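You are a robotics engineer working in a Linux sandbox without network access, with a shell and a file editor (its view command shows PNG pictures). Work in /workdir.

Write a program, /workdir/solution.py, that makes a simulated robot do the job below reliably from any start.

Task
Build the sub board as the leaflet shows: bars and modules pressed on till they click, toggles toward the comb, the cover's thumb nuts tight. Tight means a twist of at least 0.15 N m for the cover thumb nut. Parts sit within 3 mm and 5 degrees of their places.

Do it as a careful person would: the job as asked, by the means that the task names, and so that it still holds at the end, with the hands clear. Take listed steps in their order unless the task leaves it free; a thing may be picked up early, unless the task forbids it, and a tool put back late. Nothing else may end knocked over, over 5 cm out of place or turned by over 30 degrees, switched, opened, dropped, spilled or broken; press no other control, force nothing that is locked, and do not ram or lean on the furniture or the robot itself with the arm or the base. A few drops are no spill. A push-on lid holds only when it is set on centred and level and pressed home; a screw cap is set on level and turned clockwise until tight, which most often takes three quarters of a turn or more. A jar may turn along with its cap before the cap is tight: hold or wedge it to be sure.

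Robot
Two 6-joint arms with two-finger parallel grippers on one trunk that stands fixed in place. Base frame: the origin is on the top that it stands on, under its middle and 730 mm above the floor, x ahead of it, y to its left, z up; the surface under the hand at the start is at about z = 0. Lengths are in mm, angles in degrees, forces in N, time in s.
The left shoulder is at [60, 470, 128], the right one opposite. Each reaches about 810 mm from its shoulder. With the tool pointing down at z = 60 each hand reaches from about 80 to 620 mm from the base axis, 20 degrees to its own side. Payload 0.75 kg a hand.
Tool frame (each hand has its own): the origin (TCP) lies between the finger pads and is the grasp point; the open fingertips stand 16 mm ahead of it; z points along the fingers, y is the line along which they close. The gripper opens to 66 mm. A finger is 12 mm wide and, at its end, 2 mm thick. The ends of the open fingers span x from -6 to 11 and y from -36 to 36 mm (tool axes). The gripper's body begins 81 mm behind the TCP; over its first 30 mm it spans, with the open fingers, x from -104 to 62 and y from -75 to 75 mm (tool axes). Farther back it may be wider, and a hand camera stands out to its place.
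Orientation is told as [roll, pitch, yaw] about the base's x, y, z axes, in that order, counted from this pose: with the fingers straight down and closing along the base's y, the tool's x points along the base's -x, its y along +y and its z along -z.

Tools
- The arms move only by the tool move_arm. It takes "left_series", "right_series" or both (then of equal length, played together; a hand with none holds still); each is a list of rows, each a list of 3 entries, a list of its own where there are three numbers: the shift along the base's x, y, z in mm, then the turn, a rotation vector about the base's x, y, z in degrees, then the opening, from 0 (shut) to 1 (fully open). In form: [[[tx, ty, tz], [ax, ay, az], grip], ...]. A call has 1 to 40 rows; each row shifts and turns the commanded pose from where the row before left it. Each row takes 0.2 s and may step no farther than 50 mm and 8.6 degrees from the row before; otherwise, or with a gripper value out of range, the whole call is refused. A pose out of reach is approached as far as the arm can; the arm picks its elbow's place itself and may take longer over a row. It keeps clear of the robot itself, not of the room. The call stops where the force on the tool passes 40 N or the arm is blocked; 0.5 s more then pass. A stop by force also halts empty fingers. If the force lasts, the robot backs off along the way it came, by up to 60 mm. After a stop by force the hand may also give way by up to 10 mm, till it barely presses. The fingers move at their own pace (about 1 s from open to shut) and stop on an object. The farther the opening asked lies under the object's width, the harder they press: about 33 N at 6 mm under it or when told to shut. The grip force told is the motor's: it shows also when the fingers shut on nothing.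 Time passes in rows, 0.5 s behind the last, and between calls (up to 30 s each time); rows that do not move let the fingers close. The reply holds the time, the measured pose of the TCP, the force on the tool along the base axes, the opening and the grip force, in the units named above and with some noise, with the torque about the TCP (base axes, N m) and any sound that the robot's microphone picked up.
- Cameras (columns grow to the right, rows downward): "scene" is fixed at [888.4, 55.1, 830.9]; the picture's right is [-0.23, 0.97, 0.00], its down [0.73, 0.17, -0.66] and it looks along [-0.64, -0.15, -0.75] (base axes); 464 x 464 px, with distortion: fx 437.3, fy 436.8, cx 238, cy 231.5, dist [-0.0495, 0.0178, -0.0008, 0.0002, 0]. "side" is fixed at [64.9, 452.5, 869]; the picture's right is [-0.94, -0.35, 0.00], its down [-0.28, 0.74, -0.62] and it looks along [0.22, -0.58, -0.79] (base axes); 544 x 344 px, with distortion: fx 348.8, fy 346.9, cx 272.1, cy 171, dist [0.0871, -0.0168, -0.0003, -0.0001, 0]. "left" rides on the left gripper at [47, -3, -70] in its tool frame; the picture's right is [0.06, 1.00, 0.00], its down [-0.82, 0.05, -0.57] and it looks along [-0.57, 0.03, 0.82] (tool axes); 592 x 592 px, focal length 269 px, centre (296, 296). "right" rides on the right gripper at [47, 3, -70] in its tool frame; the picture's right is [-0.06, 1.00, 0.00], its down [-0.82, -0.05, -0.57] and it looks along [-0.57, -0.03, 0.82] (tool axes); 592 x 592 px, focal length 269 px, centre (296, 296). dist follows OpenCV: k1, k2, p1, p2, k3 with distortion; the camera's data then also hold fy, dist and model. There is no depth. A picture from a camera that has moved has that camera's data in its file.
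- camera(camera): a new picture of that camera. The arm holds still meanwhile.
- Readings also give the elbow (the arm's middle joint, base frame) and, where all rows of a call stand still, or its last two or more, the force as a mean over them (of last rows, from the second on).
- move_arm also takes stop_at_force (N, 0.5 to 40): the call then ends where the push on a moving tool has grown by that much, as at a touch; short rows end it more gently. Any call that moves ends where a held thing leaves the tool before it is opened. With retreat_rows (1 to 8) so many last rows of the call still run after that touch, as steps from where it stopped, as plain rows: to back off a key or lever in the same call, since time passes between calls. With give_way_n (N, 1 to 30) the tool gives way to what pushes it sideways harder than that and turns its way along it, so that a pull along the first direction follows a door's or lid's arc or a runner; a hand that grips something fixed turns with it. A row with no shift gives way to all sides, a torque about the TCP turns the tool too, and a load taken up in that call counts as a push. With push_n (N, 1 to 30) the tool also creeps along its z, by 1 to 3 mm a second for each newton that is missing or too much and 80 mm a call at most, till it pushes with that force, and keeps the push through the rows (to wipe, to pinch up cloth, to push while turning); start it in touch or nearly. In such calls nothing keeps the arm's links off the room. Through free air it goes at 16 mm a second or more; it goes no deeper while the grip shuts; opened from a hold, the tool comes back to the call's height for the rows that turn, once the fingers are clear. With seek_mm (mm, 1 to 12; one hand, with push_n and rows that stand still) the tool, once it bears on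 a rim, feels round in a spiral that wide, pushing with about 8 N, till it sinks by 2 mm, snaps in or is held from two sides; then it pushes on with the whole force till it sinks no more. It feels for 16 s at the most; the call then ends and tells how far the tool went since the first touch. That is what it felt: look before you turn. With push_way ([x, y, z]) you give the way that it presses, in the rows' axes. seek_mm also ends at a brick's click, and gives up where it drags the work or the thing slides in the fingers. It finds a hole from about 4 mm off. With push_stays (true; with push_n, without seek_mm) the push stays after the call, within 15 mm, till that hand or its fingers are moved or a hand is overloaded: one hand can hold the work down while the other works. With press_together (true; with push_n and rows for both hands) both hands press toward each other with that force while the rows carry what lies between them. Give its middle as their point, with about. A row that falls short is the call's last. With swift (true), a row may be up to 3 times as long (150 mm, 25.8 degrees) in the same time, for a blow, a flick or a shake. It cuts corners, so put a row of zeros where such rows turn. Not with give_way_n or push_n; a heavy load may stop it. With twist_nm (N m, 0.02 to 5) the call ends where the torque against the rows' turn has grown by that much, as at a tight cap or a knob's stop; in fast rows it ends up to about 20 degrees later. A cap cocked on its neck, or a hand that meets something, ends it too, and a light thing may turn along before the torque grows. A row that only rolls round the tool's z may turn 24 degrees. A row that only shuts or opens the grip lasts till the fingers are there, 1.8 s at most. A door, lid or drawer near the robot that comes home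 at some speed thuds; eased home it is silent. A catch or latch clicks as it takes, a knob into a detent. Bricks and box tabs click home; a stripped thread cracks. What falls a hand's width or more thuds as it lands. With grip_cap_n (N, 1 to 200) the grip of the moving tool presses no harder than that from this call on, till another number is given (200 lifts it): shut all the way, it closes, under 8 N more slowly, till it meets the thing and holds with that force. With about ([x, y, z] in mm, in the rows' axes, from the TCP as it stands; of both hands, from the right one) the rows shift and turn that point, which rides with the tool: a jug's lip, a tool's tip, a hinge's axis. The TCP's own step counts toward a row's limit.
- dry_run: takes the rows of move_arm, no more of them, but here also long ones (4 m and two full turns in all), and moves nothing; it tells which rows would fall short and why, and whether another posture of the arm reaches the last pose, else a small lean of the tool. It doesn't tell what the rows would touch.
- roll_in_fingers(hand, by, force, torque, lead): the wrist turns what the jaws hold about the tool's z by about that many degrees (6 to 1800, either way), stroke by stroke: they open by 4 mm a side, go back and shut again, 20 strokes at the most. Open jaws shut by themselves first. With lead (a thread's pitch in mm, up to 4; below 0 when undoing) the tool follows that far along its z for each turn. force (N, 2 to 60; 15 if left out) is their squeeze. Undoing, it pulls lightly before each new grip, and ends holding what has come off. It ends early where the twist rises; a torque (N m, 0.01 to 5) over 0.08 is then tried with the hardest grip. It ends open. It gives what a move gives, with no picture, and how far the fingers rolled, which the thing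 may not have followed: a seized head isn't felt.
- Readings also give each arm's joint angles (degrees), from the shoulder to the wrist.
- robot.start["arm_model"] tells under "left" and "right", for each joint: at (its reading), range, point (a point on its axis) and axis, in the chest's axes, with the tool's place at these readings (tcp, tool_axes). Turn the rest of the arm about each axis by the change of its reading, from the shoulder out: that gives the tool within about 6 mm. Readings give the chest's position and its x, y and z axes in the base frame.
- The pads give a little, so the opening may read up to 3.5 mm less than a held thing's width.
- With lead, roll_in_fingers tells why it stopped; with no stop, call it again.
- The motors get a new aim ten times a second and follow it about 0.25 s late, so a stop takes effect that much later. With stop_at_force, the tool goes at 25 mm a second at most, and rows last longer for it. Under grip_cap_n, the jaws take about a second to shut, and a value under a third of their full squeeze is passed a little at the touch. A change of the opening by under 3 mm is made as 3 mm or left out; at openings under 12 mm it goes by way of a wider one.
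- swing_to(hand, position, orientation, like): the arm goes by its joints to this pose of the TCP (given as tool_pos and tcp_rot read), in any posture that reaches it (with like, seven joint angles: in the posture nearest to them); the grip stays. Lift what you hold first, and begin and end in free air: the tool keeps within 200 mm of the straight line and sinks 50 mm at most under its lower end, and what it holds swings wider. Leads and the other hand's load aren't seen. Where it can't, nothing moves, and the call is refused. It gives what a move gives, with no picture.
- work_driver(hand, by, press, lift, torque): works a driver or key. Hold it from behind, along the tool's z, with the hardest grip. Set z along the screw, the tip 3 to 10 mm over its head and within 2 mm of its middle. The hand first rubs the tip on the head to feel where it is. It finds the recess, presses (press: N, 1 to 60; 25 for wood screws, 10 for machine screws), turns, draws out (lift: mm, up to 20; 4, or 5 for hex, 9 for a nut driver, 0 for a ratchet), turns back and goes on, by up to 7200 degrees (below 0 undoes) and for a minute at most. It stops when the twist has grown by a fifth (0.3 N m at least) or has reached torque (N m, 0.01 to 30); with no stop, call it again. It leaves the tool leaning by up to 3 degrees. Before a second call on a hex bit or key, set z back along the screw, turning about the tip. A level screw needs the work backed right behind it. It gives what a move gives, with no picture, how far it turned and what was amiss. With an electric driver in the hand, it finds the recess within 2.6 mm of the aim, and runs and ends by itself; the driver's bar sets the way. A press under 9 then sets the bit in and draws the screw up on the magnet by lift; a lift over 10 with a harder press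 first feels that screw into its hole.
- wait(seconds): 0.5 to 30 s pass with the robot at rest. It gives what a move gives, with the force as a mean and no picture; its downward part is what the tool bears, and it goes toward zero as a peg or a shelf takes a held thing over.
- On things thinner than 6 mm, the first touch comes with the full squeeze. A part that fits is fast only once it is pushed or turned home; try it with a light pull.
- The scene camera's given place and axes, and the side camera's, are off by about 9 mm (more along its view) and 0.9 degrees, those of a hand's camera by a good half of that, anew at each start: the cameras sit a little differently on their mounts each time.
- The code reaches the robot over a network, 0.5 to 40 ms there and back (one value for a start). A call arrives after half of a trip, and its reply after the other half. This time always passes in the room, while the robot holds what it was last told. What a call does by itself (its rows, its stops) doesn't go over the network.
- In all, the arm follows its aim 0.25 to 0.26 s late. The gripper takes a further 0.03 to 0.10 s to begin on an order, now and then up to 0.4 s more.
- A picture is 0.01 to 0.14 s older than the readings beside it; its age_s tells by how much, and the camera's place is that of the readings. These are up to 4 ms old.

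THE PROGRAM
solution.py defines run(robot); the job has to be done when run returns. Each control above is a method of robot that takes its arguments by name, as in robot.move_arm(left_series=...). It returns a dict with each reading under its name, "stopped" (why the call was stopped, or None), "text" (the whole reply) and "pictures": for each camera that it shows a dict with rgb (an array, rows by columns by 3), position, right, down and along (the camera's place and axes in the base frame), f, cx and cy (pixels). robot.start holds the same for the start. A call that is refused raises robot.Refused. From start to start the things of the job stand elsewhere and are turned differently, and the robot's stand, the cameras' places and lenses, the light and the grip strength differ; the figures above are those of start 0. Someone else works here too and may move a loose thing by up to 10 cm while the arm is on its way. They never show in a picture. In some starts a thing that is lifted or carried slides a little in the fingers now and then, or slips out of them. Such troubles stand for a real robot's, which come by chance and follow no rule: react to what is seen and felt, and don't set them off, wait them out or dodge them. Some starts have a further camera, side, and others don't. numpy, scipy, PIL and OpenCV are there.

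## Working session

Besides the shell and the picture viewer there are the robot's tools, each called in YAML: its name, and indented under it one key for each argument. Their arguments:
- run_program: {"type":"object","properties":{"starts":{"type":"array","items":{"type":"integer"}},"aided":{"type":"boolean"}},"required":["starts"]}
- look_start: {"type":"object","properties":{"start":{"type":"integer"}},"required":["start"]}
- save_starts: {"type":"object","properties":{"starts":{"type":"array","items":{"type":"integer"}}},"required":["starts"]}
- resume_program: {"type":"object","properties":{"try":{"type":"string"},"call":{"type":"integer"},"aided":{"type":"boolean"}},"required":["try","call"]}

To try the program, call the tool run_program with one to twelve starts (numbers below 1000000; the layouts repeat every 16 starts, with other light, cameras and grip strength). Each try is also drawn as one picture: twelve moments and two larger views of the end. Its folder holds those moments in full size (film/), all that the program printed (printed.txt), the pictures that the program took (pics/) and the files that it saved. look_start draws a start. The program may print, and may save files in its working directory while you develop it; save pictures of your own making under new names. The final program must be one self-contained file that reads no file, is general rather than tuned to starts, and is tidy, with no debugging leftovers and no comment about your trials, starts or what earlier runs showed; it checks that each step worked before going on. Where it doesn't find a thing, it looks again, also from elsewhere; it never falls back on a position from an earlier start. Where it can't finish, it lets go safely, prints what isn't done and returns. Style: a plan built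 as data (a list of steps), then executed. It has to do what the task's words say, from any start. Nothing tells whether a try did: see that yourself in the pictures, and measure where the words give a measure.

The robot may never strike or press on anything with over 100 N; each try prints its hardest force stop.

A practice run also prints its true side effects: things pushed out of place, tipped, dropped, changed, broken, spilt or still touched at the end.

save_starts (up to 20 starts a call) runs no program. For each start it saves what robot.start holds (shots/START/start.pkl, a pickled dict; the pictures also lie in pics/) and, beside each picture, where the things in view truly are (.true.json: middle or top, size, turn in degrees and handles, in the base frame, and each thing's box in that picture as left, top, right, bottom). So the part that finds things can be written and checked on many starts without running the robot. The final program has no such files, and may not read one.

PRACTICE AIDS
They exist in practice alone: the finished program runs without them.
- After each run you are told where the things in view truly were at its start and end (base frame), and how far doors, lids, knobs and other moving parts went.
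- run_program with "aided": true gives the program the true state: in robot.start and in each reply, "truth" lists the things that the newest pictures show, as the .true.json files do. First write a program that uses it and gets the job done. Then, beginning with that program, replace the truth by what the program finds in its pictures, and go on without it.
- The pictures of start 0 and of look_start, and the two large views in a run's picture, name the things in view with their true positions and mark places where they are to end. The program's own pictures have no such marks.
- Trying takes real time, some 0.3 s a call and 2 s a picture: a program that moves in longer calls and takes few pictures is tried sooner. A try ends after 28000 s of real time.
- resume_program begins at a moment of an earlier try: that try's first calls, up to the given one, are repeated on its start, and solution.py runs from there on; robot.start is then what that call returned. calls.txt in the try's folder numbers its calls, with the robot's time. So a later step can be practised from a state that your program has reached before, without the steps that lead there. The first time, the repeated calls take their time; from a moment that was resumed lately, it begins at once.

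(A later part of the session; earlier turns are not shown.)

```bash
cd /workdir/dev; cat src/10_geometry.py src/20_shapes.py
```

```text
import functools
import itertools
from collections import namedtuple

import cv2
import numpy as np
from scipy.spatial import ConvexHull
from scipy.spatial.transform import Rotation

# ----------------------------------------------------------------------------------------------
# Poses: 4 x 4 matrices, in mm and degrees
# ----------------------------------------------------------------------------------------------
X, Y, Z = np.eye(3)
RAD = np.pi / 180


def unit(v):
    v = np.asarray(v, float)
    return v / np.maximum(np.linalg.norm(v, axis=-1, keepdims=True), 1e-12)


def turn(rotvec):
    return Rotation.from_rotvec(np.asarray(rotvec, float), degrees=True).as_matrix()


def rotvec(matrix):
    return Rotation.from_matrix(matrix).as_rotvec(degrees=True)


def pose(place=(0, 0, 0), axes=np.eye(3)):
    result = np.zeros(np.broadcast_shapes(np.shape(place)[:-1], np.shape(axes)[:-2]) + (4, 4))
    result[..., :3, :3], result[..., :3, 3], result[..., 3, 3] = axes, place, 1
    return result


def inverse(frame):
    return pose(-frame[:3, :3].T @ frame[:3, 3], frame[:3, :3].T)


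def carry(frame, points):
    return np.asarray(points, float) @ frame[:3, :3].T + frame[:3, 3]


def carry_all(frames, points):
    return points @ np.swapaxes(frames[:, :3, :3], 1, 2) + frames[:, None, :3, 3]


def shifted(frame, shift):
    return pose(frame[..., :3, 3] + shift, frame[..., :3, :3])


def nudged(frame, step):
    """The frame shifted by step[:3] and turned about its own origin by step[3:]."""
    return pose(frame[:3, 3] + step[:3], turn(step[3:]) @ frame[:3, :3])


def offset(frame, start):
    """The step that nudges start to frame."""
    return np.r_[frame[:3, 3] - start[:3, 3], rotvec(frame[:3, :3] @ start[:3, :3].T)]


def angle(a, b):
    return np.degrees(np.arccos(np.clip(np.sum(unit(a) * unit(b), axis=-1), -1, 1)))


def swing(start, end):
    """The smallest turn that takes one direction to another."""
    axis = np.cross(start, end)
    if np.linalg.norm(axis) < 1e-9:
        axis = np.cross(start, X if abs(unit(start)[0]) < 0.9 else Y)
    return turn(unit(axis) * angle(start, end))


def line(start, end, count=12):
    """Frames on the straight way from start to end."""
    steps = np.linspace(0, 1, count)[:, None] * offset(end, start)
    return pose(start[:3, 3] + steps[:, :3], turn(steps[:, 3:]) @ start[:3, :3])


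def wrapped(degrees):
    return (degrees + 180) % 360 - 180


# ----------------------------------------------------------------------------------------------
# Shapes made of boxes and upright rods
# ----------------------------------------------------------------------------------------------
COLOURS = {
    'wood': (190, 165, 120), 'board': (105, 82, 70), 'strip': (170, 138, 95), 'white': (195, 193, 186),
    'case': (178, 178, 175), 'grey': (118, 121, 127), 'black': (48, 48, 48), 'steel': (150, 150, 152),
    'brass': (150, 105, 35), 'copper': (130, 58, 28), 'red': (175, 42, 42), 'yellow': (215, 175, 45),
    'blue': (55, 88, 160), 'orange': (225, 110, 45), 'green': (48, 125, 62), 'paper': (175, 167, 155)}
MATERIALS = list(COLOURS)
PALETTE = np.array(list(COLOURS.values()), float)
PAINT = 0.04
Solid = namedtuple('Solid', 'low high material round sharp')


def box(x, y, z, material, sharp=True):
    """A box from three ranges; a single number stands for a width about zero."""
    spans = np.array([sorted(s) if np.ndim(s) else (-s / 2, s / 2) for s in (x, y, z)], float)
    return Solid(spans[:, 0], spans[:, 1], material, False, sharp)


def rod(x, y, diameter, z, material, sharp=True):
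    return box(around(x, diameter), around(y, diameter), z, material, sharp)._replace(round=True)


def around(middle, width):
    return middle - width / 2, middle + width / 2


def paint(z):
    return z, z + PAINT


def lattice(solid, spacing):
    """Points all over the faces of a solid's box."""
    ticks = [np.linspace(a, b, int(np.ceil((b - a) / spacing)) + 1) for a, b in zip(solid.low, solid.high)]
    points = np.array(list(itertools.product(*ticks)))
    return points[(np.isclose(points, solid.low) | np.isclose(points, solid.high)).any(1)]


class Shape:
    """Solids, and the sample points along their edges and along thin dark lines."""

    def __init__(self, solids, spacing, lines=()):
        self.solids = solids
        self.low = np.array([s.low for s in solids])
        self.high = np.array([s.high for s in solids])
        self.round = np.array([s.round for s in solids])
        self.material = np.array([MATERIALS.index(s.material) for s in solids])
        self.bounds = np.array([self.low.min(0), self.high.max(0)])
        self.middle = self.bounds.mean(0)
        self.radius = np.linalg.norm(self.bounds[1] - self.middle)
        self.spacing = spacing
        runs = [run for i, s in enumerate(solids) if s.sharp for run in self._runs(i, s)]
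        runs += [self._run(-1 - i, np.array(a, float), np.array(b, float)) for i, (a, b) in enumerate(lines)]
        runs = np.vstack(runs + [np.zeros((0, 7))])
        runs = runs[np.unique(np.round(runs[:, :6] * 4), axis=0, return_index=True)[1]]
        runs = runs[self.distance(runs[:, :3]) > -0.1]
        self.points, self.tangents, self.owner = runs[:, :3], runs[:, 3:6], runs[:, 6].astype(int)

    def _run(self, owner, start, end):
        count = int(round(np.linalg.norm(end - start) / self.spacing))
        along = (np.arange(count)[:, None] + 0.5) / max(count, 1)
        return np.c_[start + along * (end - start), np.tile(np.r_[unit(end - start), owner], (count, 1))]

    def _runs(self, owner, solid):
        low, high = solid.low, solid.high
        levels = [high[2]] if high[2] - low[2] < 0.3 else [low[2], high[2]]
        if solid.round:
            radius, middle = (high[0] - low[0]) / 2, (low + high) / 2
            count = max(10, int(2 * np.pi * radius / self.spacing))
            a = np.arange(count) * 2 * np.pi / count
            for z in levels:
                yield np.c_[middle[0] + radius * np.cos(a), middle[1] + radius * np.sin(a), 0 * a + z,
                            -np.sin(a), np.cos(a), 0 * a, 0 * a + owner]
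            return
        for z in levels:
            for y in (low[1], high[1]):
                yield self._run(owner, np.array([low[0], y, z]), np.array([high[0], y, z]))
            for x in (low[0], high[0]):
                yield self._run(owner, np.array([x, low[1], z]), np.array([x, high[1], z]))
        for x, y in itertools.product((low[0], high[0]), (low[1], high[1])):
            yield self._run(owner, np.array([x, y, low[2]]), np.array([x, y, high[2]]))

    def edges(self, eye):
        """Points, tangents and owners of all edges, with the rods' outlines as seen from eye."""
        runs = [np.c_[self.points, self.tangents, self.owner]]
        for i in np.flatnonzero(self.round & (self.high[:, 2] - self.low[:, 2] > 2)):
            middle, radius = (self.low[i, :2] + self.high[i, :2]) / 2, (self.high[i, 0] - self.low[i, 0]) / 2
            away = eye[:2] - middle
            if self.solids[i].sharp and np.hypot(*away) > 1.05 * radius:
                for a in np.arctan2(away[1], away[0]) + np.array([1, -1]) * np.arccos(radius / np.hypot(*away)):
                    foot = middle + radius * np.array([np.cos(a), np.sin(a)])
                    runs.append(self._run(i, np.r_[foot, self.low[i, 2]], np.r_[foot, self.high[i, 2]]))
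        runs = np.vstack(runs)
        return runs[:, :3], runs[:, 3:6], runs[:, 6].astype(int)

    def distance(self, points):
        """Signed distance of points from the nearest solid."""
        half = (self.high - self.low) / 2
        rel = np.abs(points[:, None] - (self.low + half))
        gap = rel - half
        if self.round.any():
            gap[:, self.round, 0] = np.hypot(rel[:, self.round, 0], rel[:, self.round, 1]) - half[self.round, 0]
            gap[:, self.round, 1] = -1e3
        outside = np.sqrt((np.maximum(gap, 0) ** 2).sum(2))
        return (outside + np.minimum(gap.max(2), 0)).min(1)

    def cast(self, eye, rays):
        """For each ray from eye: how far it runs, and the solid and the normal that it meets."""
        slope = (1 / np.where(np.abs(rays) < 1e-9, 1e-9, rays)).astype(np.float32)
        near, far = [], []
        for k in range(3):
            a = slope[:, k, None] * (self.low[:, k] - eye[k]).astype(np.float32)
            b = slope[:, k, None] * (self.high[:, k] - eye[k]).astype(np.float32)
            near.append(np.minimum(a, b))
            far.append(np.maximum(a, b))
        if self.round.any():
            rel = eye[:2] - (self.low + self.high)[self.round, :2] / 2
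            flat = np.maximum((rays[:, :2] ** 2).sum(1), 1e-12)[:, None]
            mid = -(rays[:, :2] @ rel.T) / flat
            square = mid ** 2 - ((rel ** 2).sum(1) - ((self.high - self.low)[self.round, 0] / 2) ** 2) / flat
            half = np.where(square > 0, np.sqrt(np.abs(square)), -1.0)
            for k in range(2):
                near[k][:, self.round], far[k][:, self.round] = mid - half, mid + half
        enter = np.maximum(np.maximum(near[0], near[1]), near[2])
        enter[(enter > np.minimum(np.minimum(far[0], far[1]), far[2])) | (enter <= 0)] = np.inf
        rows, solid = np.arange(len(rays)), enter.argmin(1)
        depth = enter[rows, solid]
        axis = np.argmax([n[rows, solid] for n in near], axis=0)
        normal = -np.eye(3)[axis] * np.sign(rays)
        side = self.round[solid] & (axis < 2) & np.isfinite(depth)
        if side.any():
            spot = eye + rays[side] * depth[side, None] - (self.low + self.high)[solid[side]] / 2
            normal[side] = unit(spot * [1, 1, 0])
        return depth, solid, normal


class Body:
    def __init__(self, name, shape, frame=None):
        self.name, self.shape, self.frame = name, shape, frame

    def middle(self):
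        return carry(self.frame, self.shape.middle)

    def corners(self):
        return carry(self.frame, list(itertools.product(*self.shape.bounds.T)))

    def moved(self, frame):
        return Body(self.name, self.shape, frame)


Hits = namedtuple('Hits', 'depth body material normal')


def cast(bodies, eye, rays):
    """What each ray meets first among the bodies."""
    count = len(rays)
    hits = Hits(np.full(count, np.inf), np.full(count, -1), np.full(count, -1), np.zeros((count, 3)))
    for index, body in enumerate(bodies):
        start, way = carry(inverse(body.frame), eye), rays @ body.frame[:3, :3]
        with np.errstate(divide='ignore', invalid='ignore'):
            a, b = (body.shape.bounds[0] - start) / way, (body.shape.bounds[1] - start) / way
        enter, leave = np.minimum(a, b).max(1), np.maximum(a, b).min(1)
        rows = np.flatnonzero((enter <= leave) & (leave > 0) & (enter < hits.depth))
        if len(rows):
            depth, solid, normal = body.shape.cast(start, way[rows])
            first = depth < hits.depth[rows]
            rows = rows[first]
            hits.depth[rows], hits.body[rows] = depth[first], index
            hits.material[rows] = body.shape.material[solid[first]]
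            hits.normal[rows] = normal[first] @ body.frame[:3, :3].T
    return hits
# ----------------------------------------------------------------------------------------------
# The kit. Its frame has the table at z = 0, x away from the robot and y to the left.
# ----------------------------------------------------------------------------------------------
BOARD_X, BOARD_Y, BOARD_TOP = (186, 509.5), (-513, 330.3), 15
CASE_X, CASE_Y = 288, -93
FLOOR, WALL_TOP, RAIL_TOP, POST_TOP, STUD_TOP = 18.9, 46.7, 26.2, 86.2, 97.5
SLOT = 18
MODULE_FOOT = 21
STUDS = [(CASE_X - 66, CASE_Y + 100), (CASE_X + 66, CASE_Y - 100)]
MODULE_NESTS = [(408, 197, 2), (408, 112, 2), (263, 152, 1), (263, 87, 1), (263, 277, 1), (408, 272, 1),
                (263, 215, 1), (448, 37, 1)]


def outward(middle, side, start, width):
    return middle + side * start, middle + side * (start + width)


def case_solids():
    x, y = CASE_X, CASE_Y
    near, far = outward(x, -1, 87.2, 2.8), outward(x, 1, 87.2, 2.8)
    solids = [box(around(x, 180), around(y, 234.7), (BOARD_TOP, FLOOR), 'case'),
              box(near, around(y, 234.7), (BOARD_TOP, WALL_TOP), 'case'),
              box(far, around(y, 234.7), (BOARD_TOP, 26.2), 'case'),
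              box(around(x, 35), around(y, 181), (FLOOR, RAIL_TOP), 'steel')]
    for side, colour in ((1, 'green'), (-1, 'blue')):
        solids += [box(far, outward(y, side, 15, 25), (BOARD_TOP, WALL_TOP), 'case'),
                   box(far, outward(y, side, 70, 47.35), (BOARD_TOP, WALL_TOP), 'case'),
                   box(around(x, 180), outward(y, side, 114.55, 2.8), (BOARD_TOP, WALL_TOP), 'case'),
                   box(around(x, 39.4), outward(y, side, 90.5, 8), (FLOOR, 40.1), 'grey'),
                   box(around(x + 60, 9), around(y + side * 43, 50), paint(FLOOR), colour),
                   box(around(x, 60), outward(y, side, 117.8, 8.5), (BOARD_TOP, 26.4), 'strip')]
        solids += [box(outward(x, side, 90.3, 8.5), around(y + 93 * k, 30), (BOARD_TOP, 26.4), 'strip')
                   for k in (-1, 0, 1)]
        for end in (1, -1):
            solids.append(box(around(x + 60, 19), outward(y + side * 43, end, 35.65, 1.9), (FLOOR, 23.5), 'case'))
            solids += [box(outward(x + 60, k, 7.6, 1.9), outward(y + side * 43, end, 20.1, 16), (FLOOR, 23.5),
                           'case') for k in (1, -1)]
    for stud in STUDS:
        solids += [rod(*stud, 12, (FLOOR, POST_TOP), 'white'), rod(*stud, 4.6, (POST_TOP, STUD_TOP), 'steel')]
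    return solids


def board_solids():
    solids = [box(BOARD_X, BOARD_Y, (0, BOARD_TOP), 'board'),
              box((408, 444), around(-113, 7), (BOARD_TOP, 26.2), 'strip', sharp=False)]
    for side in (1, -1):
        solids += [box(around(x, 60), outward(y, side, 9 * poles + 0.2, 4.2), (BOARD_TOP, 22.4), 'strip')
                   for x, y, poles in MODULE_NESTS]
        solids += [box(outward(223, side, 6.4, 3.6), around(-363 + 70 * k, 28), (BOARD_TOP, 20.6), 'strip')
                   for k in (-1, 0, 1)]
        solids.append(box(around(436, 16), around(-113 + side * 36, 7), (BOARD_TOP, 26.2), 'strip'))
    return solids


RAIL_LINES = [[(CASE_X + x, CASE_Y + k * SLOT, RAIL_TOP) for x in (-16.5, 16.5)] for k in range(-4, 5)]
CASE = Body('case', Shape(case_solids(), 3, RAIL_LINES), pose())
BOARD = Body('board', Shape(board_solids(), 4), pose())
LEAFLET = Body('leaflet', Shape([box((0, 3), (-294, 117), (0, 363), 'paper')], 8),
               pose((526.6, 0, 0), turn(27.5 * Y)))
TABLE = Shape([box((-40, 722), (-597, 597), (-20, 0), 'wood', sharp=False)], 50)
STAND = Shape([rod(0, 0, 104, (0, 900), 'grey', sharp=False)]
              + [rod(60, y, size, (0, top), 'black', sharp=False)
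                 for y in (470, -470) for size, top in ((220, 22), (140, 190))], 50)

# ----------------------------------------------------------------------------------------------
# The parts. Each has its origin under its middle and stands as it does in the finished board.
# rests: which of its directions may point down, and the cost of setting it down so (None: never).
# pinches: where and along what the fingers may close on it. twins: the turns that leave it alike.
# ----------------------------------------------------------------------------------------------
Kind = namedtuple('Kind', 'shape rests pinches twins')
Pinch = namedtuple('Pinch', 'point axis width cost')
ONE_WAY, TWO_WAYS, ANY_WAY = ([pose(axes=turn(a * Z)) for a in range(0, 360, step)] for step in (360, 180, 30))


def module(poles, colour=None, holes=()):
    width, shoulder = SLOT * poles - 0.5, 49.3 if colour else 39.3
    solids = [box(82, width, (5.3, shoulder), 'case'), box(44.8, width, (shoulder, 71.3), 'case')]
    solids += [box(outward(0, side, 17.7, 23.3), width, (0, shoulder), 'case') for side in (1, -1)]
    if colour:
        solids += [box(40.6, width - 2.5, paint(71.3), colour),
                   box((-15.6, -8.1), width - 5.7, (71.3, 79), colour),
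                   box((-8, 0.8), width - 6.2, paint(71.3 + PAINT), 'black')]
        solids += [rod(x, SLOT * (k - (poles - 1) / 2), 6.3, paint(shoulder), 'grey')
                   for x in (-27, 27) for k in range(poles)]
        solids += [box((-37, -32), around(y, 8.8), paint(shoulder), 'black') for y in holes]
    pinches = [Pinch((0, -1.0 * (poles == 1), 62), X, 45, 0), Pinch((0, 0, 58), Y, width, 3)]
    pinches += [Pinch((x, 0, 26), Y, width, 4) for x in (-26, 26)]
    rests = [(-Z, 0), (Y, 0), (-Y, 0), (X, None), (-X, None)]
    return Kind(Shape(solids, 2.5), rests, pinches, ONE_WAY if colour else TWO_WAYS)


def bar(colour):
    solids = [box(13.6, 69.4, (0, 19.8), colour), box(6.6, 63.6, (19.8, 25.6), 'brass')]
    pinches = [Pinch((0, 0, 13), X, 14, 0)] + [Pinch((x, 0, 13), Z, 26, 0) for x in (-2, 2)]
    return Kind(Shape(solids, 2), [(-Z, 0), (X, 0), (Y, 3), (Z, None)], pinches, TWO_WAYS)


def entry():
    solids = [box(outward(0, side, 2.3, 3), 35.7, (0, 22.6), 'grey') for side in (1, -1)]
    solids.append(box(4.6, 29.1, (3, 22.6), 'grey'))
    pinches = [Pinch((0, 0, 15), X, 11, 0), Pinch((0, 0, 11.5), X, 11, 1)]
    pinches += [Pinch((x, 0, 11.5), Y, 36, 1) for x in (-2.8, 2.8)]
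    return Kind(Shape(solids, 1.5), [(-Z, 0), (X, 0), (Z, None), (Y, None)], pinches, TWO_WAYS)


def comb():
    solids = [box(6, 103.8, (9.8, 22.8), 'grey'), box((-22, -3), 20, (9.8, 22.8), 'grey')]
    solids += [box(2.6, around(SLOT * (k - 2.5), 6.6), (0, 9.8), 'copper') for k in range(6)]
    rests = [(unit((-0.43, 0, -0.9)), 0), (X, 0), (Z, 0), (unit((-0.9, 0, -0.43)), None)]
    return Kind(Shape(solids, 2), rests, [Pinch((-13, 0, 17), Y, 20, 0)], ONE_WAY)


def cover():
    top, solids = (39.5, 42.4), []
    for side in (1, -1):
        solids += [box(outward(0, side, 87, 3), 235, (0, top[1]), 'white'),
                   box(180, outward(0, side, 114.5, 3), (0, top[1]), 'white'),
                   box(outward(0, side, 23.2, 66.8), 235, top, 'white'),
                   box(180, outward(0, side, 91.3, 26.2), top, 'white'),
                   box(around(side * 46, 10), 99, (top[1], 54.6), 'steel'),
                   rod(side * 66, -side * 100, 6.8, paint(top[1]), 'black')]
    return Kind(Shape(solids, 4), [(-Z, 0)], [Pinch((x, 0, 49.5), X, 10, 0) for x in (-46, 46)], TWO_WAYS)


def nut():
    solids = [rod(0, 0, 25, (4, 16.4), 'black'), rod(0, 0, 15.8, (0, 4), 'black')]
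    pinches = [Pinch((0, 0, 10.5), X, 25, 0), Pinch((0, 0, 8.5), X, 25, 0.5)]
    return Kind(Shape(solids, 1.5), [(-Z, 0), (Y, 2), (Z, None)], pinches, ANY_WAY)


class Part(Body):
    """A loose part. frame is None while its place is unknown."""

    def __init__(self, name, kind, nest=None):
        super().__init__(name, kind.shape)
        self.kind, self.seated = kind, False
        self.nest = None if nest is None else pose(nest)


# ----------------------------------------------------------------------------------------------
# The gripper, in its tool frame. A finger's y counts from its inner face.
# ----------------------------------------------------------------------------------------------
FULL_OPENING = 66.0
TIP, PAD_X, PAD_DEPTH = 16.0, 2.5, 5.0
FINGER_CORNERS = np.array([(-1.58, -0.16, 15.36), (8.19, 0.29, 16.64), (-26.99, 6.97, -53.9), (16.41, 20.33, -25.94),
                           (1.46, 2.0, -2.68), (-17.8, 7.39, -55.95), (18.53, 6.26, -39.66)])
FINGER_LINES = [(0, 2, 0.03, 0.95, 24, 1.0), (0, 1, 0.2, 0.8, 4, 1.0), (1, 3, 0.04, 0.85, 20, 1.0),
                (4, 5, 0.05, 0.9, 12, 0.4), (1, 6, 0.1, 0.9, 8, 0.15)]
FINGER_HULL = np.vstack([FINGER_CORNERS[:4], FINGER_CORNERS[:2] + 2.5 * Y,
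                         [(19, 28, -41), (-29, 8, -62), (-22, 12, -75), (-22, 30, -75), (-7, 32, -60),
                          (27, 6, -58), (23, 32, -60)]])
HAND_BOXES = [box(48, 150, (-105, -78), 'black'), box((-104, -30), 50, (-135, -81), 'black'),
              box((24, 62), 36, (-100, -66), 'black'), box(60, 76, (-190, -105), 'black')]


def both_fingers(points, opening):
    return np.vstack([points * (1, side, 1) + (0, side * opening / 2, 0) for side in (1, -1)])


def finger_skin():
    """Points on the edges of a finger: close ones near its tip, and wider ones further up."""
    corners = FINGER_HULL
    pairs = [(0, 1), (0, 2), (1, 11), (4, 9), (5, 3), (3, 6), (4, 3), (6, 12), (9, 12), (2, 11)]
    points = np.vstack([np.linspace(corners[a], corners[b], int(np.linalg.norm(corners[a] - corners[b]) / 2.5) + 1)
                        for a, b in pairs])
    return points[points[:, 2] > -8], points[points[:, 2] <= -8][::3]


FINGER_END, FINGER_SHANK = finger_skin()
HAND_SKIN = np.vstack([lattice(solid, 18) for solid in HAND_BOXES])
```

```bash
cd /workdir/dev; cat src/30_vision.py
```

```text
# ----------------------------------------------------------------------------------------------
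# Pictures, and fitting shapes to their edges
# ----------------------------------------------------------------------------------------------
class View:
    """A picture, its camera's frame, and the fingers that stand in front of it."""

    def __init__(self, picture, frame, blinds=()):
        self.rgb = np.asarray(picture['rgb'], np.float32)
        self.focal = picture['f']
        self.centre = np.array([picture['cx'], picture['cy']]) - 0.5
        if np.any(picture.get('dist', 0)):
            lens = np.array([[self.focal, 0, self.centre[0]], [0, picture['fy'], self.centre[1]], [0, 0, 1]])
            ideal = lens.copy()
            ideal[1, 1] = self.focal
            self.rgb = cv2.undistort(self.rgb, lens, np.asarray(picture['dist'], float), None, ideal)
        self.size = np.array(self.rgb.shape[1::-1])
        self.frame, self.blinds, self.located = frame, blinds, False

    @property
    def eye(self):
        return self.frame[:3, 3]

    def project(self, points):
        local = carry(inverse(self.frame), points)
        depth = local[..., 2]
        return self.centre + self.focal * local[..., :2] / np.maximum(depth, 1e-3)[..., None], depth

    def inside(self, pixels, margin=0):
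        return np.all((pixels >= margin) & (pixels <= self.size - 1 - margin), axis=-1)

    def local_rays(self, pixels):
        return np.c_[(pixels - self.centre) / self.focal, np.ones(len(pixels))]

    def rays(self, pixels):
        return self.local_rays(pixels) @ self.frame[:3, :3].T

    def blind_depth(self, pixels):
        """How far along each pixel's ray a finger begins."""
        rays, depth = self.local_rays(pixels), np.full(len(pixels), np.inf)
        for planes in self.blinds:
            rate = rays @ planes[:, :3].T
            reach = -planes[:, 3] / np.where(np.abs(rate) < 1e-9, 1e-9, rate)
            enter = np.where(rate < 0, reach, 0).max(1)
            leave = np.where(rate >= 0, reach, np.inf).min(1)
            depth = np.where(enter < leave, np.minimum(depth, enter), depth)
        return depth

    def sample(self, pixels):
        grid = pixels.astype(np.float32).reshape(len(pixels), -1, 2)
        values = cv2.remap(self.rgb, grid, None, cv2.INTER_LINEAR, borderMode=cv2.BORDER_REPLICATE)
        return values.reshape(pixels.shape[:-1] + (3,))


Edges = namedtuple('Edges', 'points tangents owner contrast weight')


def image_normals(view, points, tangents):
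    pixels, depth = view.project(points)
    way = unit(view.project(points + 0.1 * tangents)[0] - pixels)
    return pixels, np.c_[-way[:, 1], way[:, 0]], depth


def seen_edges(view, body, scene, most=700):
    """The body's edge points that show in the view, and the change of colour expected across each."""
    points, tangents, owner = body.shape.edges(carry(inverse(body.frame), view.eye))
    world, way = carry(body.frame, points), tangents @ body.frame[:3, :3].T
    pixels, normals, depth = image_normals(view, world, way)
    length = np.linalg.norm(np.cross(way, unit(world - view.eye)), axis=1) * body.shape.spacing * view.focal
    length /= np.maximum(depth, 1)
    rows = np.flatnonzero(view.inside(pixels, 4) & (depth > 15) & (length > 0.25))
    rows = rows[::len(rows) // (4 * most) + 1]
    across = np.array([-1.4, -0.12, 0.12, 1.4])
    probes = (pixels[rows, None] + across[:, None] * normals[rows, None]).reshape(-1, 2)
    hits = cast([body] + [b for b in scene if b.name != body.name], view.eye, view.rays(probes))
    reach, material, own = hits.depth.reshape(-1, 4), hits.material.reshape(-1, 4), hits.body.reshape(-1, 4) == 0
    facing, depth = hits.normal.reshape(-1, 4, 3), depth[rows]
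    reach = np.minimum(reach, 1e5)

    def differ(i, j, jump):
        return ((material[:, i] != material[:, j]) | ((facing[:, i] * facing[:, j]).sum(1) < 0.6)
                | (np.abs(reach[:, i] - reach[:, j]) > jump))

    stroke = owner[rows] < 0
    slack = 0.5 + depth / 200
    on_it = ((np.abs(reach[:, 1:3] - depth[:, None]) < slack[:, None]) & own[:, 1:3]).any(1)
    good = on_it & (reach[:, 1:3].min(1) > depth - slack) & (stroke | differ(1, 2, 2 * slack))
    wide = (pixels[rows, None] + np.array([-3, 3])[:, None] * normals[rows, None]).reshape(-1, 2)
    good &= view.blind_depth(wide).reshape(-1, 2).min(1) > depth
    colour = PALETTE[material] * (0.8 + 0.2 * facing[..., 2:])
    contrast = np.log(colour[:, 2] / colour[:, 1])
    same = material[:, 1] == material[:, 2]
    contrast[(material[:, 1:3] < 0).any(1) | stroke] = 0
    weight = np.minimum(length[rows] / 4, 1.0) * np.where(same & ~stroke, 0.4, 1.0)
    weight *= np.where(differ(0, 1, 12 * slack) | differ(2, 3, 12 * slack), 0.25, 1.0)
    keep = np.flatnonzero(good)
    keep = keep[::len(keep) // most + 1]
    rows = rows[keep]
    return Edges(points[rows], tangents[rows], owner[rows], contrast[keep], weight[keep])


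STEP = 0.5


def edge_profiles(view, pixels, normals, edges, span):
    """How well the picture shows each edge, at half-pixel steps across it."""
    steps = np.arange(-span - 2.5, span + 2.6, STEP)
    spots = pixels[:, None] + steps[:, None] * normals[:, None]
    along = 1.3 * np.c_[normals[:, 1], -normals[:, 0]][:, None]
    colour = (view.sample(spots) + view.sample(spots + along) + view.sample(spots - along)) / 3
    x = np.arange(-5, 6) * STEP
    bell = np.exp(-x ** 2 / (2 * 0.7 ** 2))
    level = cv2.filter2D(colour, -1, np.full((1, 11), 1 / 11))[:, 5:-5] + 25
    slope = cv2.filter2D(colour, -1, (x * bell / (x * x * bell).sum())[None])[:, 5:-5]
    slope /= cv2.blur(level, (21, 1))
    size = np.linalg.norm(edges.contrast, axis=1)[:, None]
    signed = (slope * unit(edges.contrast)[:, None]).sum(2)
    vague = np.clip(1 - size / 1.2, 0.1, 1)
    response = np.maximum(signed, 0) * (1 - vague) + vague * np.linalg.norm(slope, axis=2)
    dark = edges.owner < 0
    if dark.any():
        curve = (x * x - (x * x * bell).sum() / bell.sum()) * bell
        ridge = cv2.filter2D(colour[dark], -1, (curve / np.abs(curve).sum())[None])[:, 5:-5] / level[dark]
        response[dark] = 3 * np.maximum(ridge.mean(2), 0)
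    return response ** 2 / (response ** 2 + 0.06 ** 2), response


def profile_peaks(quality, response, span):
    """Offsets of the profiles' peaks, and their strength (zero where there is no peak)."""
    left, mid, right = response[:, :-2], response[:, 1:-1], response[:, 2:]
    peak = (mid > left) & (mid >= right)
    fine = np.where(peak, 0.5 * (right - left) / np.maximum(2 * mid - left - right, 1e-9), 0)
    places = (np.arange(1, response.shape[1] - 1) + fine) * STEP - span
    beside = cv2.dilate(mid, np.ones((1, 11), np.uint8))
    strength = np.where(peak, quality[:, 1:-1] * mid / np.maximum(beside, 1e-9), 0)
    best = np.argsort(-strength, axis=1)[:, :8]
    return np.take_along_axis(places, best, 1), np.take_along_axis(strength, best, 1)


def edge_rates(view, world, normals, pivot):
    """Pixels that each edge point moves across its edge as its body is nudged about pivot."""
    local = carry(inverse(view.frame), world)
    push = np.c_[normals, -(normals * local[:, :2]).sum(1) / local[:, 2]] * (view.focal / local[:, 2:])
    push = push @ view.frame[:3, :3].T
    return np.c_[push, np.cross(world - pivot, push) * RAD]


def match_peaks(places, strength, expected, width):
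    """Each edge point's likeliest offset, and how far to trust it."""
    odds = strength * np.exp(-0.5 * ((places - expected[:, None]) / width) ** 2)
    best = odds.argmax(1)
    rows = np.arange(len(best))
    return places[rows, best], odds[rows, best] ** 2 / (odds.sum(1) + 0.15) ** 2 * 1.3, odds[rows, best]


Fit = namedtuple('Fit', 'step spread score support')
PIXEL_NOISE = 1.3


def fit_step(rates, weight, quality, response, span, mean, spread, rng, search):
    """The small step, near a prior, that best lays edge points on their peaks."""
    places, strength = profile_peaks(quality, response, span)
    stiffness = np.linalg.inv(spread)
    starts = [np.zeros(6)]
    if search:
        some = np.arange(len(weight))[::len(weight) // 250 + 1]
        blur = max(1.2, span / 12)
        soft = cv2.GaussianBlur(cv2.dilate(quality[some], np.ones((1, 3), np.uint8)), (0, 1), blur / STEP)
        trials = mean + rng.normal(size=(search, 6)) @ np.linalg.cholesky(spread).T
        for narrow in (0.35, 0.15, 0):
            moves = trials @ rates[some].T
            index = np.clip(np.rint((moves + span) / STEP), 0, soft.shape[1] - 1).astype(int)
            worth = (soft[np.arange(len(some)), index] * (np.abs(moves) < span)) @ weight[some]
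            worth *= 1 - 0.004 * (((trials - mean) @ stiffness) * (trials - mean)).sum(1)
            order, leaders = np.argsort(-worth)[:300], []
            while len(order) and len(leaders) < (24 if narrow else 5):
                leaders.append(order[0])
                order = order[np.sqrt(((moves[order] - moves[order[0]]) ** 2).mean(1)) > blur]
            trials = trials[leaders]
            if narrow:
                jitter = rng.normal(size=(len(trials), search // 40, 6)) @ np.linalg.cholesky(spread).T
                jitter[:, 0] = 0
                trials = (trials[:, None] + narrow * jitter).reshape(-1, 6)
        starts += list(trials)
    fits = []
    for step in starts:
        for width in ((2.5, 2.0, 1.5, 1.2, 1.0, 0.8) if search else (1.5, 1.2, 1.0, 0.8, 0.8)):
            target, trust, _ = match_peaks(places, strength, rates @ step, width)
            scaled = rates.T * (trust * weight / PIXEL_NOISE ** 2)
            total = scaled @ rates + stiffness
            step = np.linalg.solve(total, scaled @ target + stiffness @ mean)
        score = match_peaks(places, strength, rates @ step, 0.8)[2] @ weight
        worth = score - 0.25 * (step - mean) @ stiffness @ (step - mean)
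        fits.append((worth, Fit(step, np.linalg.inv(total), score / weight.sum(), weight.sum())))
    return max(fits, key=lambda f: f[0])[1]


def fit_frame(start, spread, measure, search=2000, rounds=3):
    """Fits a frame near start. measure(frame, span) gives rates, weights and profiles of edge points."""
    rng, frame, fit = np.random.default_rng(1), start, Fit(np.zeros(6), spread, 0.0, 0.0)
    wide = spread
    for k in range(rounds):
        hunt = search if k == 0 or (k == 1 and np.trace(wide) > 0) else 0
        found = measure(frame, wide if hunt else None)
        if found is None:
            return start, Fit(np.zeros(6), spread, 0.0, 0.0)
        rates, weight, quality, response, span = found
        mean = offset(start, frame)
        fit = fit_step(rates, weight, quality, response, span, mean if k == 0 or not hunt else 0 * mean,
                       wide if hunt else spread, rng, hunt)
        frame = nudged(frame, fit.step)
        wide = spread * (0.12 if span > 14 and k == 0 and rounds > 3 else 0)
    return frame, fit


def measure_edges(groups, spread, sign=1):
    """Profiles for groups of (view, world points, world tangents, edges, pivot)."""
    placed = []
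    for view, world, way, edges, pivot in groups:
        if len(world):
            pixels, normals, _ = image_normals(view, world, way)
            placed.append((view, pixels, normals, edges, sign * edge_rates(view, world, normals, pivot)))
    if sum(len(p[1]) for p in placed) < 8:
        return None
    rates = np.vstack([p[4] for p in placed])
    span = 5
    if spread is not None:
        span = int(np.clip(2.6 * np.percentile(np.sqrt(((rates @ spread) * rates).sum(1)), 80) + 2, 6, 60))
    profiles = [edge_profiles(*p[:4], span) for p in placed]
    return (rates, np.concatenate([p[3].weight for p in placed]), np.vstack([p[0] for p in profiles]),
            np.vstack([p[1] for p in profiles]), span)


def edge_group(view, body, scene, pivot, most=700):
    edges = seen_edges(view, body, scene, most)
    return view, carry(body.frame, edges.points), edges.tangents @ body.frame[:3, :3].T, edges, pivot


def fit_camera(view, marks, scene, spread, search=2000, rounds=3):
    """Moves the view's camera so that the marks, bodies with known places, match the picture."""
    def measure(frame, wide):
        view.frame = frame
        return measure_edges([edge_group(view, mark, scene, view.eye) for mark in marks], wide, -1)

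    view.frame, fit = fit_frame(view.frame, spread, measure, search, rounds)
    return fit


def fit_body(views, body, scene, spread, search=2000, rounds=3):
    """The body's frame that matches the views best. It turns about its middle, as spread says."""
    centre = pose(body.shape.middle)

    def measure(frame, wide):
        trial = body.moved(frame @ inverse(centre))
        return measure_edges([edge_group(view, trial, scene, frame[:3, 3], 400) for view in views], wide)

    frame, fit = fit_frame(body.frame @ centre, spread, measure, search, rounds)
    return frame @ inverse(centre), fit


def doubt(shift, rotation, axes=np.eye(3)):
    """A covariance for nudges, from standard deviations along and about the given axes."""
    both = np.kron(np.eye(2), axes)
    return both @ np.diag(np.r_[np.ones(3) * shift, np.ones(3) * rotation] ** 2) @ both.T
```

```bash
cd /workdir/dev; cat src/40_arm.py
```

```text
# ----------------------------------------------------------------------------------------------
# An arm: its kinematics, what its camera has taught about them, and its moves
# ----------------------------------------------------------------------------------------------
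UPPER_ARM, CRANK, FOREARM, WRIST_TO_TOOL = 305.94, 11.31, 300.0, 199.7
JOINT_LOW, JOINT_HIGH = np.array([-150, -95, 10, -150, 8, -172]), np.array([150, 68, 174, 150, 123, 172])
FINGERS_DOWN = np.diag([-1.0, 1.0, -1.0])
SETTLED = np.array([1, 1, 0.6, 0.6, 0.6, 0.6])


def hinge(axis, degrees):
    cos, sin = np.cos(degrees * RAD), np.sin(degrees * RAD)
    i, j = (axis + 1) % 3, (axis + 2) % 3
    axes = np.zeros(np.shape(degrees) + (3, 3))
    axes[..., axis, axis], axes[..., i, i], axes[..., j, j], axes[..., j, i], axes[..., i, j] = 1, cos, cos, sin, -sin
    return axes


def linkage(shoulder, joints):
    """The tool's frame, the elbow, the wrist, and the axes of the six joints."""
    q = np.moveaxis(joints, -1, 0)
    turret = hinge(2, q[0])
    elbow = shoulder + UPPER_ARM * (turret @ hinge(1, q[1] + CRANK))[..., 2]
    fore = turret @ hinge(1, q[1] + q[2]) @ hinge(2, q[3])
    wrist = elbow + FOREARM * fore[..., 2]
    hand = fore @ hinge(1, q[4]) @ hinge(2, q[5])
    axes = [turret[..., 2], turret[..., 1], turret[..., 1], fore[..., 2], fore[..., 1], hand[..., 2]]
    return pose(wrist + WRIST_TO_TOOL * hand[..., 2], hand), elbow, wrist, axes


def solve_joints(shoulder, frames):
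    """The joints, elbow up, that put the tool at these frames or as near as the arm stretches."""
    axes = frames[..., :3, :3]
    wrist = frames[..., :3, 3] - WRIST_TO_TOOL * axes[..., 2] - shoulder
    out = np.hypot(wrist[..., 0], wrist[..., 1])
    cos = (out ** 2 + wrist[..., 2] ** 2 - UPPER_ARM ** 2 - FOREARM ** 2) / (2 * UPPER_ARM * FOREARM)
    bend = np.arccos(np.clip(cos, -1, 1))
    lean = np.arctan2(out, wrist[..., 2]) - np.arctan2(FOREARM * np.sin(bend), UPPER_ARM + FOREARM * np.cos(bend))
    turret = np.arctan2(wrist[..., 1], wrist[..., 0])
    rest = np.swapaxes(hinge(2, turret / RAD) @ hinge(1, (lean + bend) / RAD), -1, -2) @ axes
    return np.stack([turret, lean - CRANK * RAD, bend + CRANK * RAD, np.arctan2(rest[..., 1, 2], rest[..., 0, 2]),
                     np.arccos(np.clip(rest[..., 2, 2], -1, 1)), np.arctan2(rest[..., 2, 1], -rest[..., 2, 0])],
                    axis=-1) / RAD


def joint_room(joints):
    """Degrees between the joints and their nearest limit; a stretched elbow counts as one."""
    room = np.minimum(joints - JOINT_LOW, JOINT_HIGH - joints).min(-1)
    return np.minimum(room, joints[..., 2] - 33)


def gravity_load(shoulder, joints):
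    """The torque of the arm's own weight on each joint, in N m."""
    tool, elbow, wrist, axes = linkage(shoulder, joints)
    weights = [(1, 7.8, shoulder + 0.75 * (elbow - shoulder)), (2, 7.3, elbow + 0.62 * (wrist - elbow)),
               (5, 9.5, carry(tool, (-7, 0, -102)))]
    return np.array([sum(weight * np.cross(Z, place - pivot) @ axis for last, weight, place in weights if j <= last)
                     for j, (pivot, axis) in enumerate(zip([shoulder, shoulder, elbow] + [wrist] * 3, axes))]) / 1000


class Calibration:
    """A Kalman filter for where the tool truly is in the kit's frame, given the joint readings."""
    OFFSET, SAG, BASE, TOOL, LOCAL = (slice(6 * i, 6 * i + 6) for i in range(5))
    LOCAL_DOUBT = np.array([0.8, 0.8, 1.0, 0.25, 0.25, 0.2])
    USUAL_LOAD = np.array([0, 6, 4, 0, 0, 0])

    def __init__(self, shoulder, base):
        self.shoulder, self.base = shoulder, base
        self.state = np.zeros(30)
        self.spread = np.diag(np.r_[1, 0.7, 0.7, 2.5, 2.5, 1.5, 0, 0.1, 0.3, 1, 1, 0, 7, 7, 5, 0.3, 0.3, 0.6,
                                    1, 1, 2, 0.3, 0.3, 0.5, self.LOCAL_DOUBT] ** 2)

    def base_frame(self, state=None):
        return nudged(self.base, (self.state if state is None else state)[self.BASE])

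    def tool(self, joints, state=None):
        state = self.state if state is None else state
        load = gravity_load(self.shoulder, joints) - self.USUAL_LOAD
        read = linkage(self.shoulder, joints + state[self.OFFSET] + state[self.SAG] * load)[0]
        return nudged(self.base_frame(state) @ read @ nudged(pose(), state[self.TOOL]), state[self.LOCAL])

    def rough_joints(self, frames):
        read = inverse(self.base_frame()) @ frames @ inverse(nudged(pose(), self.state[self.TOOL]))
        return solve_joints(self.shoulder, read) - self.state[self.OFFSET]

    def rough_linkage(self, joints):
        tool, elbow, wrist, _ = linkage(self.shoulder, joints + self.state[self.OFFSET])
        base = self.base_frame()
        return base @ tool @ nudged(pose(), self.state[self.TOOL]), carry(base, elbow), carry(base, wrist)

    def joints(self, frame):
        joints = wanted = self.rough_joints(frame)
        for _ in range(3):
            joints = joints + wrapped(wanted - self.rough_joints(self.tool(joints)))
        return joints

    def travelled(self, degrees):
        keep = np.ones(30)
        keep[self.LOCAL] = np.exp(-np.linalg.norm(degrees) / 60)
        self.state *= keep
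        self.spread *= np.outer(keep, keep)
        self.spread[self.LOCAL, self.LOCAL] += np.diag((1 - keep[self.LOCAL] ** 2) * self.LOCAL_DOUBT ** 2)

    def loosen(self, shift):
        """Allows for a board that has slid on the table."""
        self.spread[self.BASE, self.BASE] += doubt((shift, shift, 0), (0, 0, shift / 8))

    def predict(self, joints, mount):
        """The camera's frame, how it follows the state, and its doubt."""
        camera = self.tool(joints) @ mount
        rates = np.array([offset(self.tool(joints, self.state + 0.01 * e) @ mount, camera) for e in np.eye(30)]).T
        rates *= 100
        return camera, rates, rates @ self.spread @ rates.T + doubt(0.25, 0.08)

    def correct(self, rates, before, step, after):
        gain = self.spread @ rates.T @ np.linalg.inv(before)
        self.state += gain @ step
        self.spread += gain @ (after - before) @ gain.T


class Lag:
    """Learns by how much each joint trails its command: a bias, sag under load, and friction."""

    def __init__(self):
        self.state = np.array([[0, 0, 0.06], [0.2, -0.17, 0.7], [0, -0.1, 0.4], [0, -0.3, 0.17], [0, -0.3, 0.23],
                               [0, 0, 0.12]])
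        self.spread = np.array([np.diag([0.5, 0.3 if j > 2 else 0.05, 0.1 + 0.3 * self.state[j, 2]]) ** 2
                                for j in range(6)])

    def expect(self, load, way):
        return (self.state * np.c_[np.ones(6), load, way]).sum(1)

    def learn(self, load, way, lag, moved, noise):
        terms = np.c_[np.ones(6), load, way]
        for j in np.flatnonzero(moved):
            gain = self.spread[j] @ terms[j] / (terms[j] @ self.spread[j] @ terms[j] + noise ** 2)
            self.state[j] += gain * (lag[j] - self.state[j] @ terms[j])
            self.spread[j] -= np.outer(gain, terms[j] @ self.spread[j])

    def forget(self, degrees):
        self.spread[:, 0, 0] += degrees ** 2


def eased(frames, step):
    """The frames of rows that follow a path with a gentle start and end, at most step mm apart."""
    shifts = np.linalg.norm(np.diff(frames[:, :3, 3], axis=0), axis=1)
    turns = np.linalg.norm(rotvec(frames[1:, :3, :3] @ np.swapaxes(frames[:-1, :3, :3], 1, 2)), axis=1)
    way = np.r_[0, np.cumsum(np.maximum(shifts / step, turns / min(7.5, step / 3)) + 1e-9)]
    count = 1
    while True:
        pace = np.minimum(0.4 * np.minimum(np.arange(1, count + 1), np.arange(count, 0, -1)), 1)
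        if pace.sum() >= way[-1]:
            break
        count += 1
    places = np.interp(np.cumsum(pace) / pace.sum() * way[-1], way, np.arange(len(way)))
    index = np.minimum(places.astype(int), len(frames) - 2)
    return [nudged(frames[i], (p - i) * offset(frames[i + 1], frames[i])) for i, p in zip(index, places)]


class Arm:
    def __init__(self, robot, side, base):
        self.robot, self.side = robot, side
        self.shoulder = np.array([60, 470 if side == 'left' else -470, 127.9])
        self.calibration, self.lag = Calibration(self.shoulder, base), Lag()
        self.mount = nominal_mount(side)
        self.grip, self.way, self.parked = 1.0, np.zeros(6), False
        self.held, self.in_hand = None, None
        self.read(robot.start)
        self.assume_command()

    def read(self, reply):
        side = self.side
        axes = Rotation.from_euler('xyz', reply[side + '_tcp_rot'], degrees=True).as_matrix() @ FINGERS_DOWN
        self.reply, self.reading = reply, pose(reply[side + '_tool_pos'], axes)
        self.joints = solve_joints(self.shoulder, self.reading)
        self.opening, self.force = reply[side + '_opening'], np.array(reply[side + '_ft_force'])

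    def assume_command(self):
        """Takes up the command anew after the robot has changed it by itself."""
        lag = self.lag.expect(gravity_load(self.shoulder, self.joints), self.way)
        self.command = linkage(self.shoulder, self.joints + lag)[0]
        self.lag.forget(0.5)

    def tool(self):
        return self.calibration.tool(self.joints)

    def call(self, control, **arguments):
        before = self.joints
        self.read(getattr(self.robot, control)(**arguments))
        self.calibration.travelled(self.joints - before)
        self.parked = False
        return self.reply

    def play(self, frames, **options):
        """Commands these frames, one a row. Tells whether the arm got through them."""
        for first in range(0, len(frames), 40):
            rows = []
            for frame in frames[first:first + 40]:
                step = offset(frame, self.command)
                rows.append([step[:3].tolist(), step[3:].tolist(), self.grip])
                self.command = frame
            reply = self.call('move_arm', **{self.side + '_series': rows}, **options)
            if reply['stopped'] or 'out of reach' in reply['text']:
                self.assume_command()
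                return False
        return True

    def follow(self, legs, step=40, **options):
        """Moves along legs, each an array of joint angles, and allows for the joints' lag."""
        frames, before, command = [], self.joints, self.command
        for leg in legs:
            last = leg[-1] - leg[-min(len(leg), 5)]
            self.way = np.where(np.abs(last) > 0.04, np.sign(last), self.way)
            lead = self.lag.expect(gravity_load(self.shoulder, leg[-1]), self.way)
            old_lead = wrapped(solve_joints(self.shoulder, command) - leg[0])
            share = np.minimum(np.linspace(0, 3, len(leg)), 1)[:, None]
            path = linkage(self.shoulder, leg + old_lead + share * (lead - old_lead))[0]
            frames += eased(path, step)
            command = path[-1]
        if not self.play(frames, **options):
            return False
        far = np.abs(self.joints - before).max()
        self.lag.forget(min(0.2, 0.02 + far / 100))
        self.lag.learn(gravity_load(self.shoulder, self.joints), self.way,
                       wrapped(solve_joints(self.shoulder, self.command) - self.joints),
                       np.abs(last) > 0.04, 0.15 if step < 20 else 0.3)
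        return True

    def straight(self, start, goal):
        """The joint angles of a straight way from the joint angles start to the tool frame goal."""
        end = self.calibration.joints(goal)
        path = solve_joints(self.shoulder, line(*linkage(self.shoulder, np.array([start, end]))[0], 16))
        return np.unwrap(np.vstack([start, path[1:]]), period=360, axis=0)

    def move(self, goal, step=12, **options):
        return self.follow([self.straight(self.joints, goal)], step, **options)

    def settle(self, goal, tolerance, tries, point=(0, 0, TIP)):
        """Moves until the point of the tool is within tolerance of where it lies at goal."""
        for _ in range(tries):
            miss = offset(goal @ pose(point), self.tool() @ pose(point))
            if np.abs(miss * SETTLED).max() < tolerance:
                return True
            self.move(goal, 10)
        return False

    def set_opening(self, width, **options):
        self.grip = float(np.clip(width / FULL_OPENING, 0, 1))
        parked = self.parked
        self.play([self.command], **options)
        self.parked = parked

    def picture(self):
        """A new view, placed by the kinematics alone."""
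        return self.view_of(self.robot.camera(camera=self.side)['pictures'][self.side])

    def view_of(self, picture):
        fingers = np.split(carry(inverse(self.mount), both_fingers(FINGER_HULL, self.opening)), 2)
        return View(picture, self.tool() @ self.mount, [ConvexHull(finger).equations for finger in fingers])

    def locate(self, view, marks, scene):
        """Corrects the view's place, and the calibration, by the marks. Gives the fit."""
        camera, rates, spread = self.calibration.predict(self.joints, self.mount)
        rough = np.trace(spread[:3, :3]) > 25
        view.frame = camera
        fit = fit_camera(view, marks, scene, spread, 8000 if rough else 600, 5 if rough else 2)
        if fit.score > (0.5 if rough else 0.4) and fit.support > (150 if rough else 25):
            self.calibration.correct(rates, spread, offset(view.frame, camera), fit.spread)
            view.located = True
        else:
            view.frame = camera
        return fit

    def find_mount(self, views):
        """Finds how the camera sits on the gripper, from the fingers in views of known opening."""
        def measure(frame, wide):
            groups = []
            for view, opening in views:
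                view.frame = frame
                groups.append(finger_edges(view, opening))
            return measure_edges(groups, wide, -1)

        start = nominal_mount(self.side)
        self.mount, fit = fit_frame(start, doubt((3, 3, 7), 0.45, start[:3, :3]), measure, 8000, 5)
        return fit.score


def nominal_mount(side):
    sign = 1 if side == 'right' else -1
    along = unit((-0.572, -0.035 * sign, 0.82))
    down = unit(np.cross(along, (-0.06 * sign, 1, 0)))
    return pose((47.4, 3 * sign, -70), np.c_[np.cross(down, along), down, along])


def finger_edges(view, opening):
    points, ahead, weight = [], [], []
    for first, second, start, end, count, worth in FINGER_LINES:
        a, b = FINGER_CORNERS[first], FINGER_CORNERS[second]
        points.append(a + np.linspace(start, end, count)[:, None] * (b - a))
        ahead.append(points[-1] + unit(b - a))
        weight += [worth] * count
    points, ahead = both_fingers(np.vstack(points), opening), both_fingers(np.vstack(ahead), opening)
    seen = view.inside(view.project(points)[0], 4)
    edges = Edges(points[seen], (ahead - points)[seen], np.zeros(seen.sum(), int), np.zeros((seen.sum(), 3)),
                  np.tile(weight, 2)[seen])
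    return view, edges.points, edges.tangents, edges, view.eye
```

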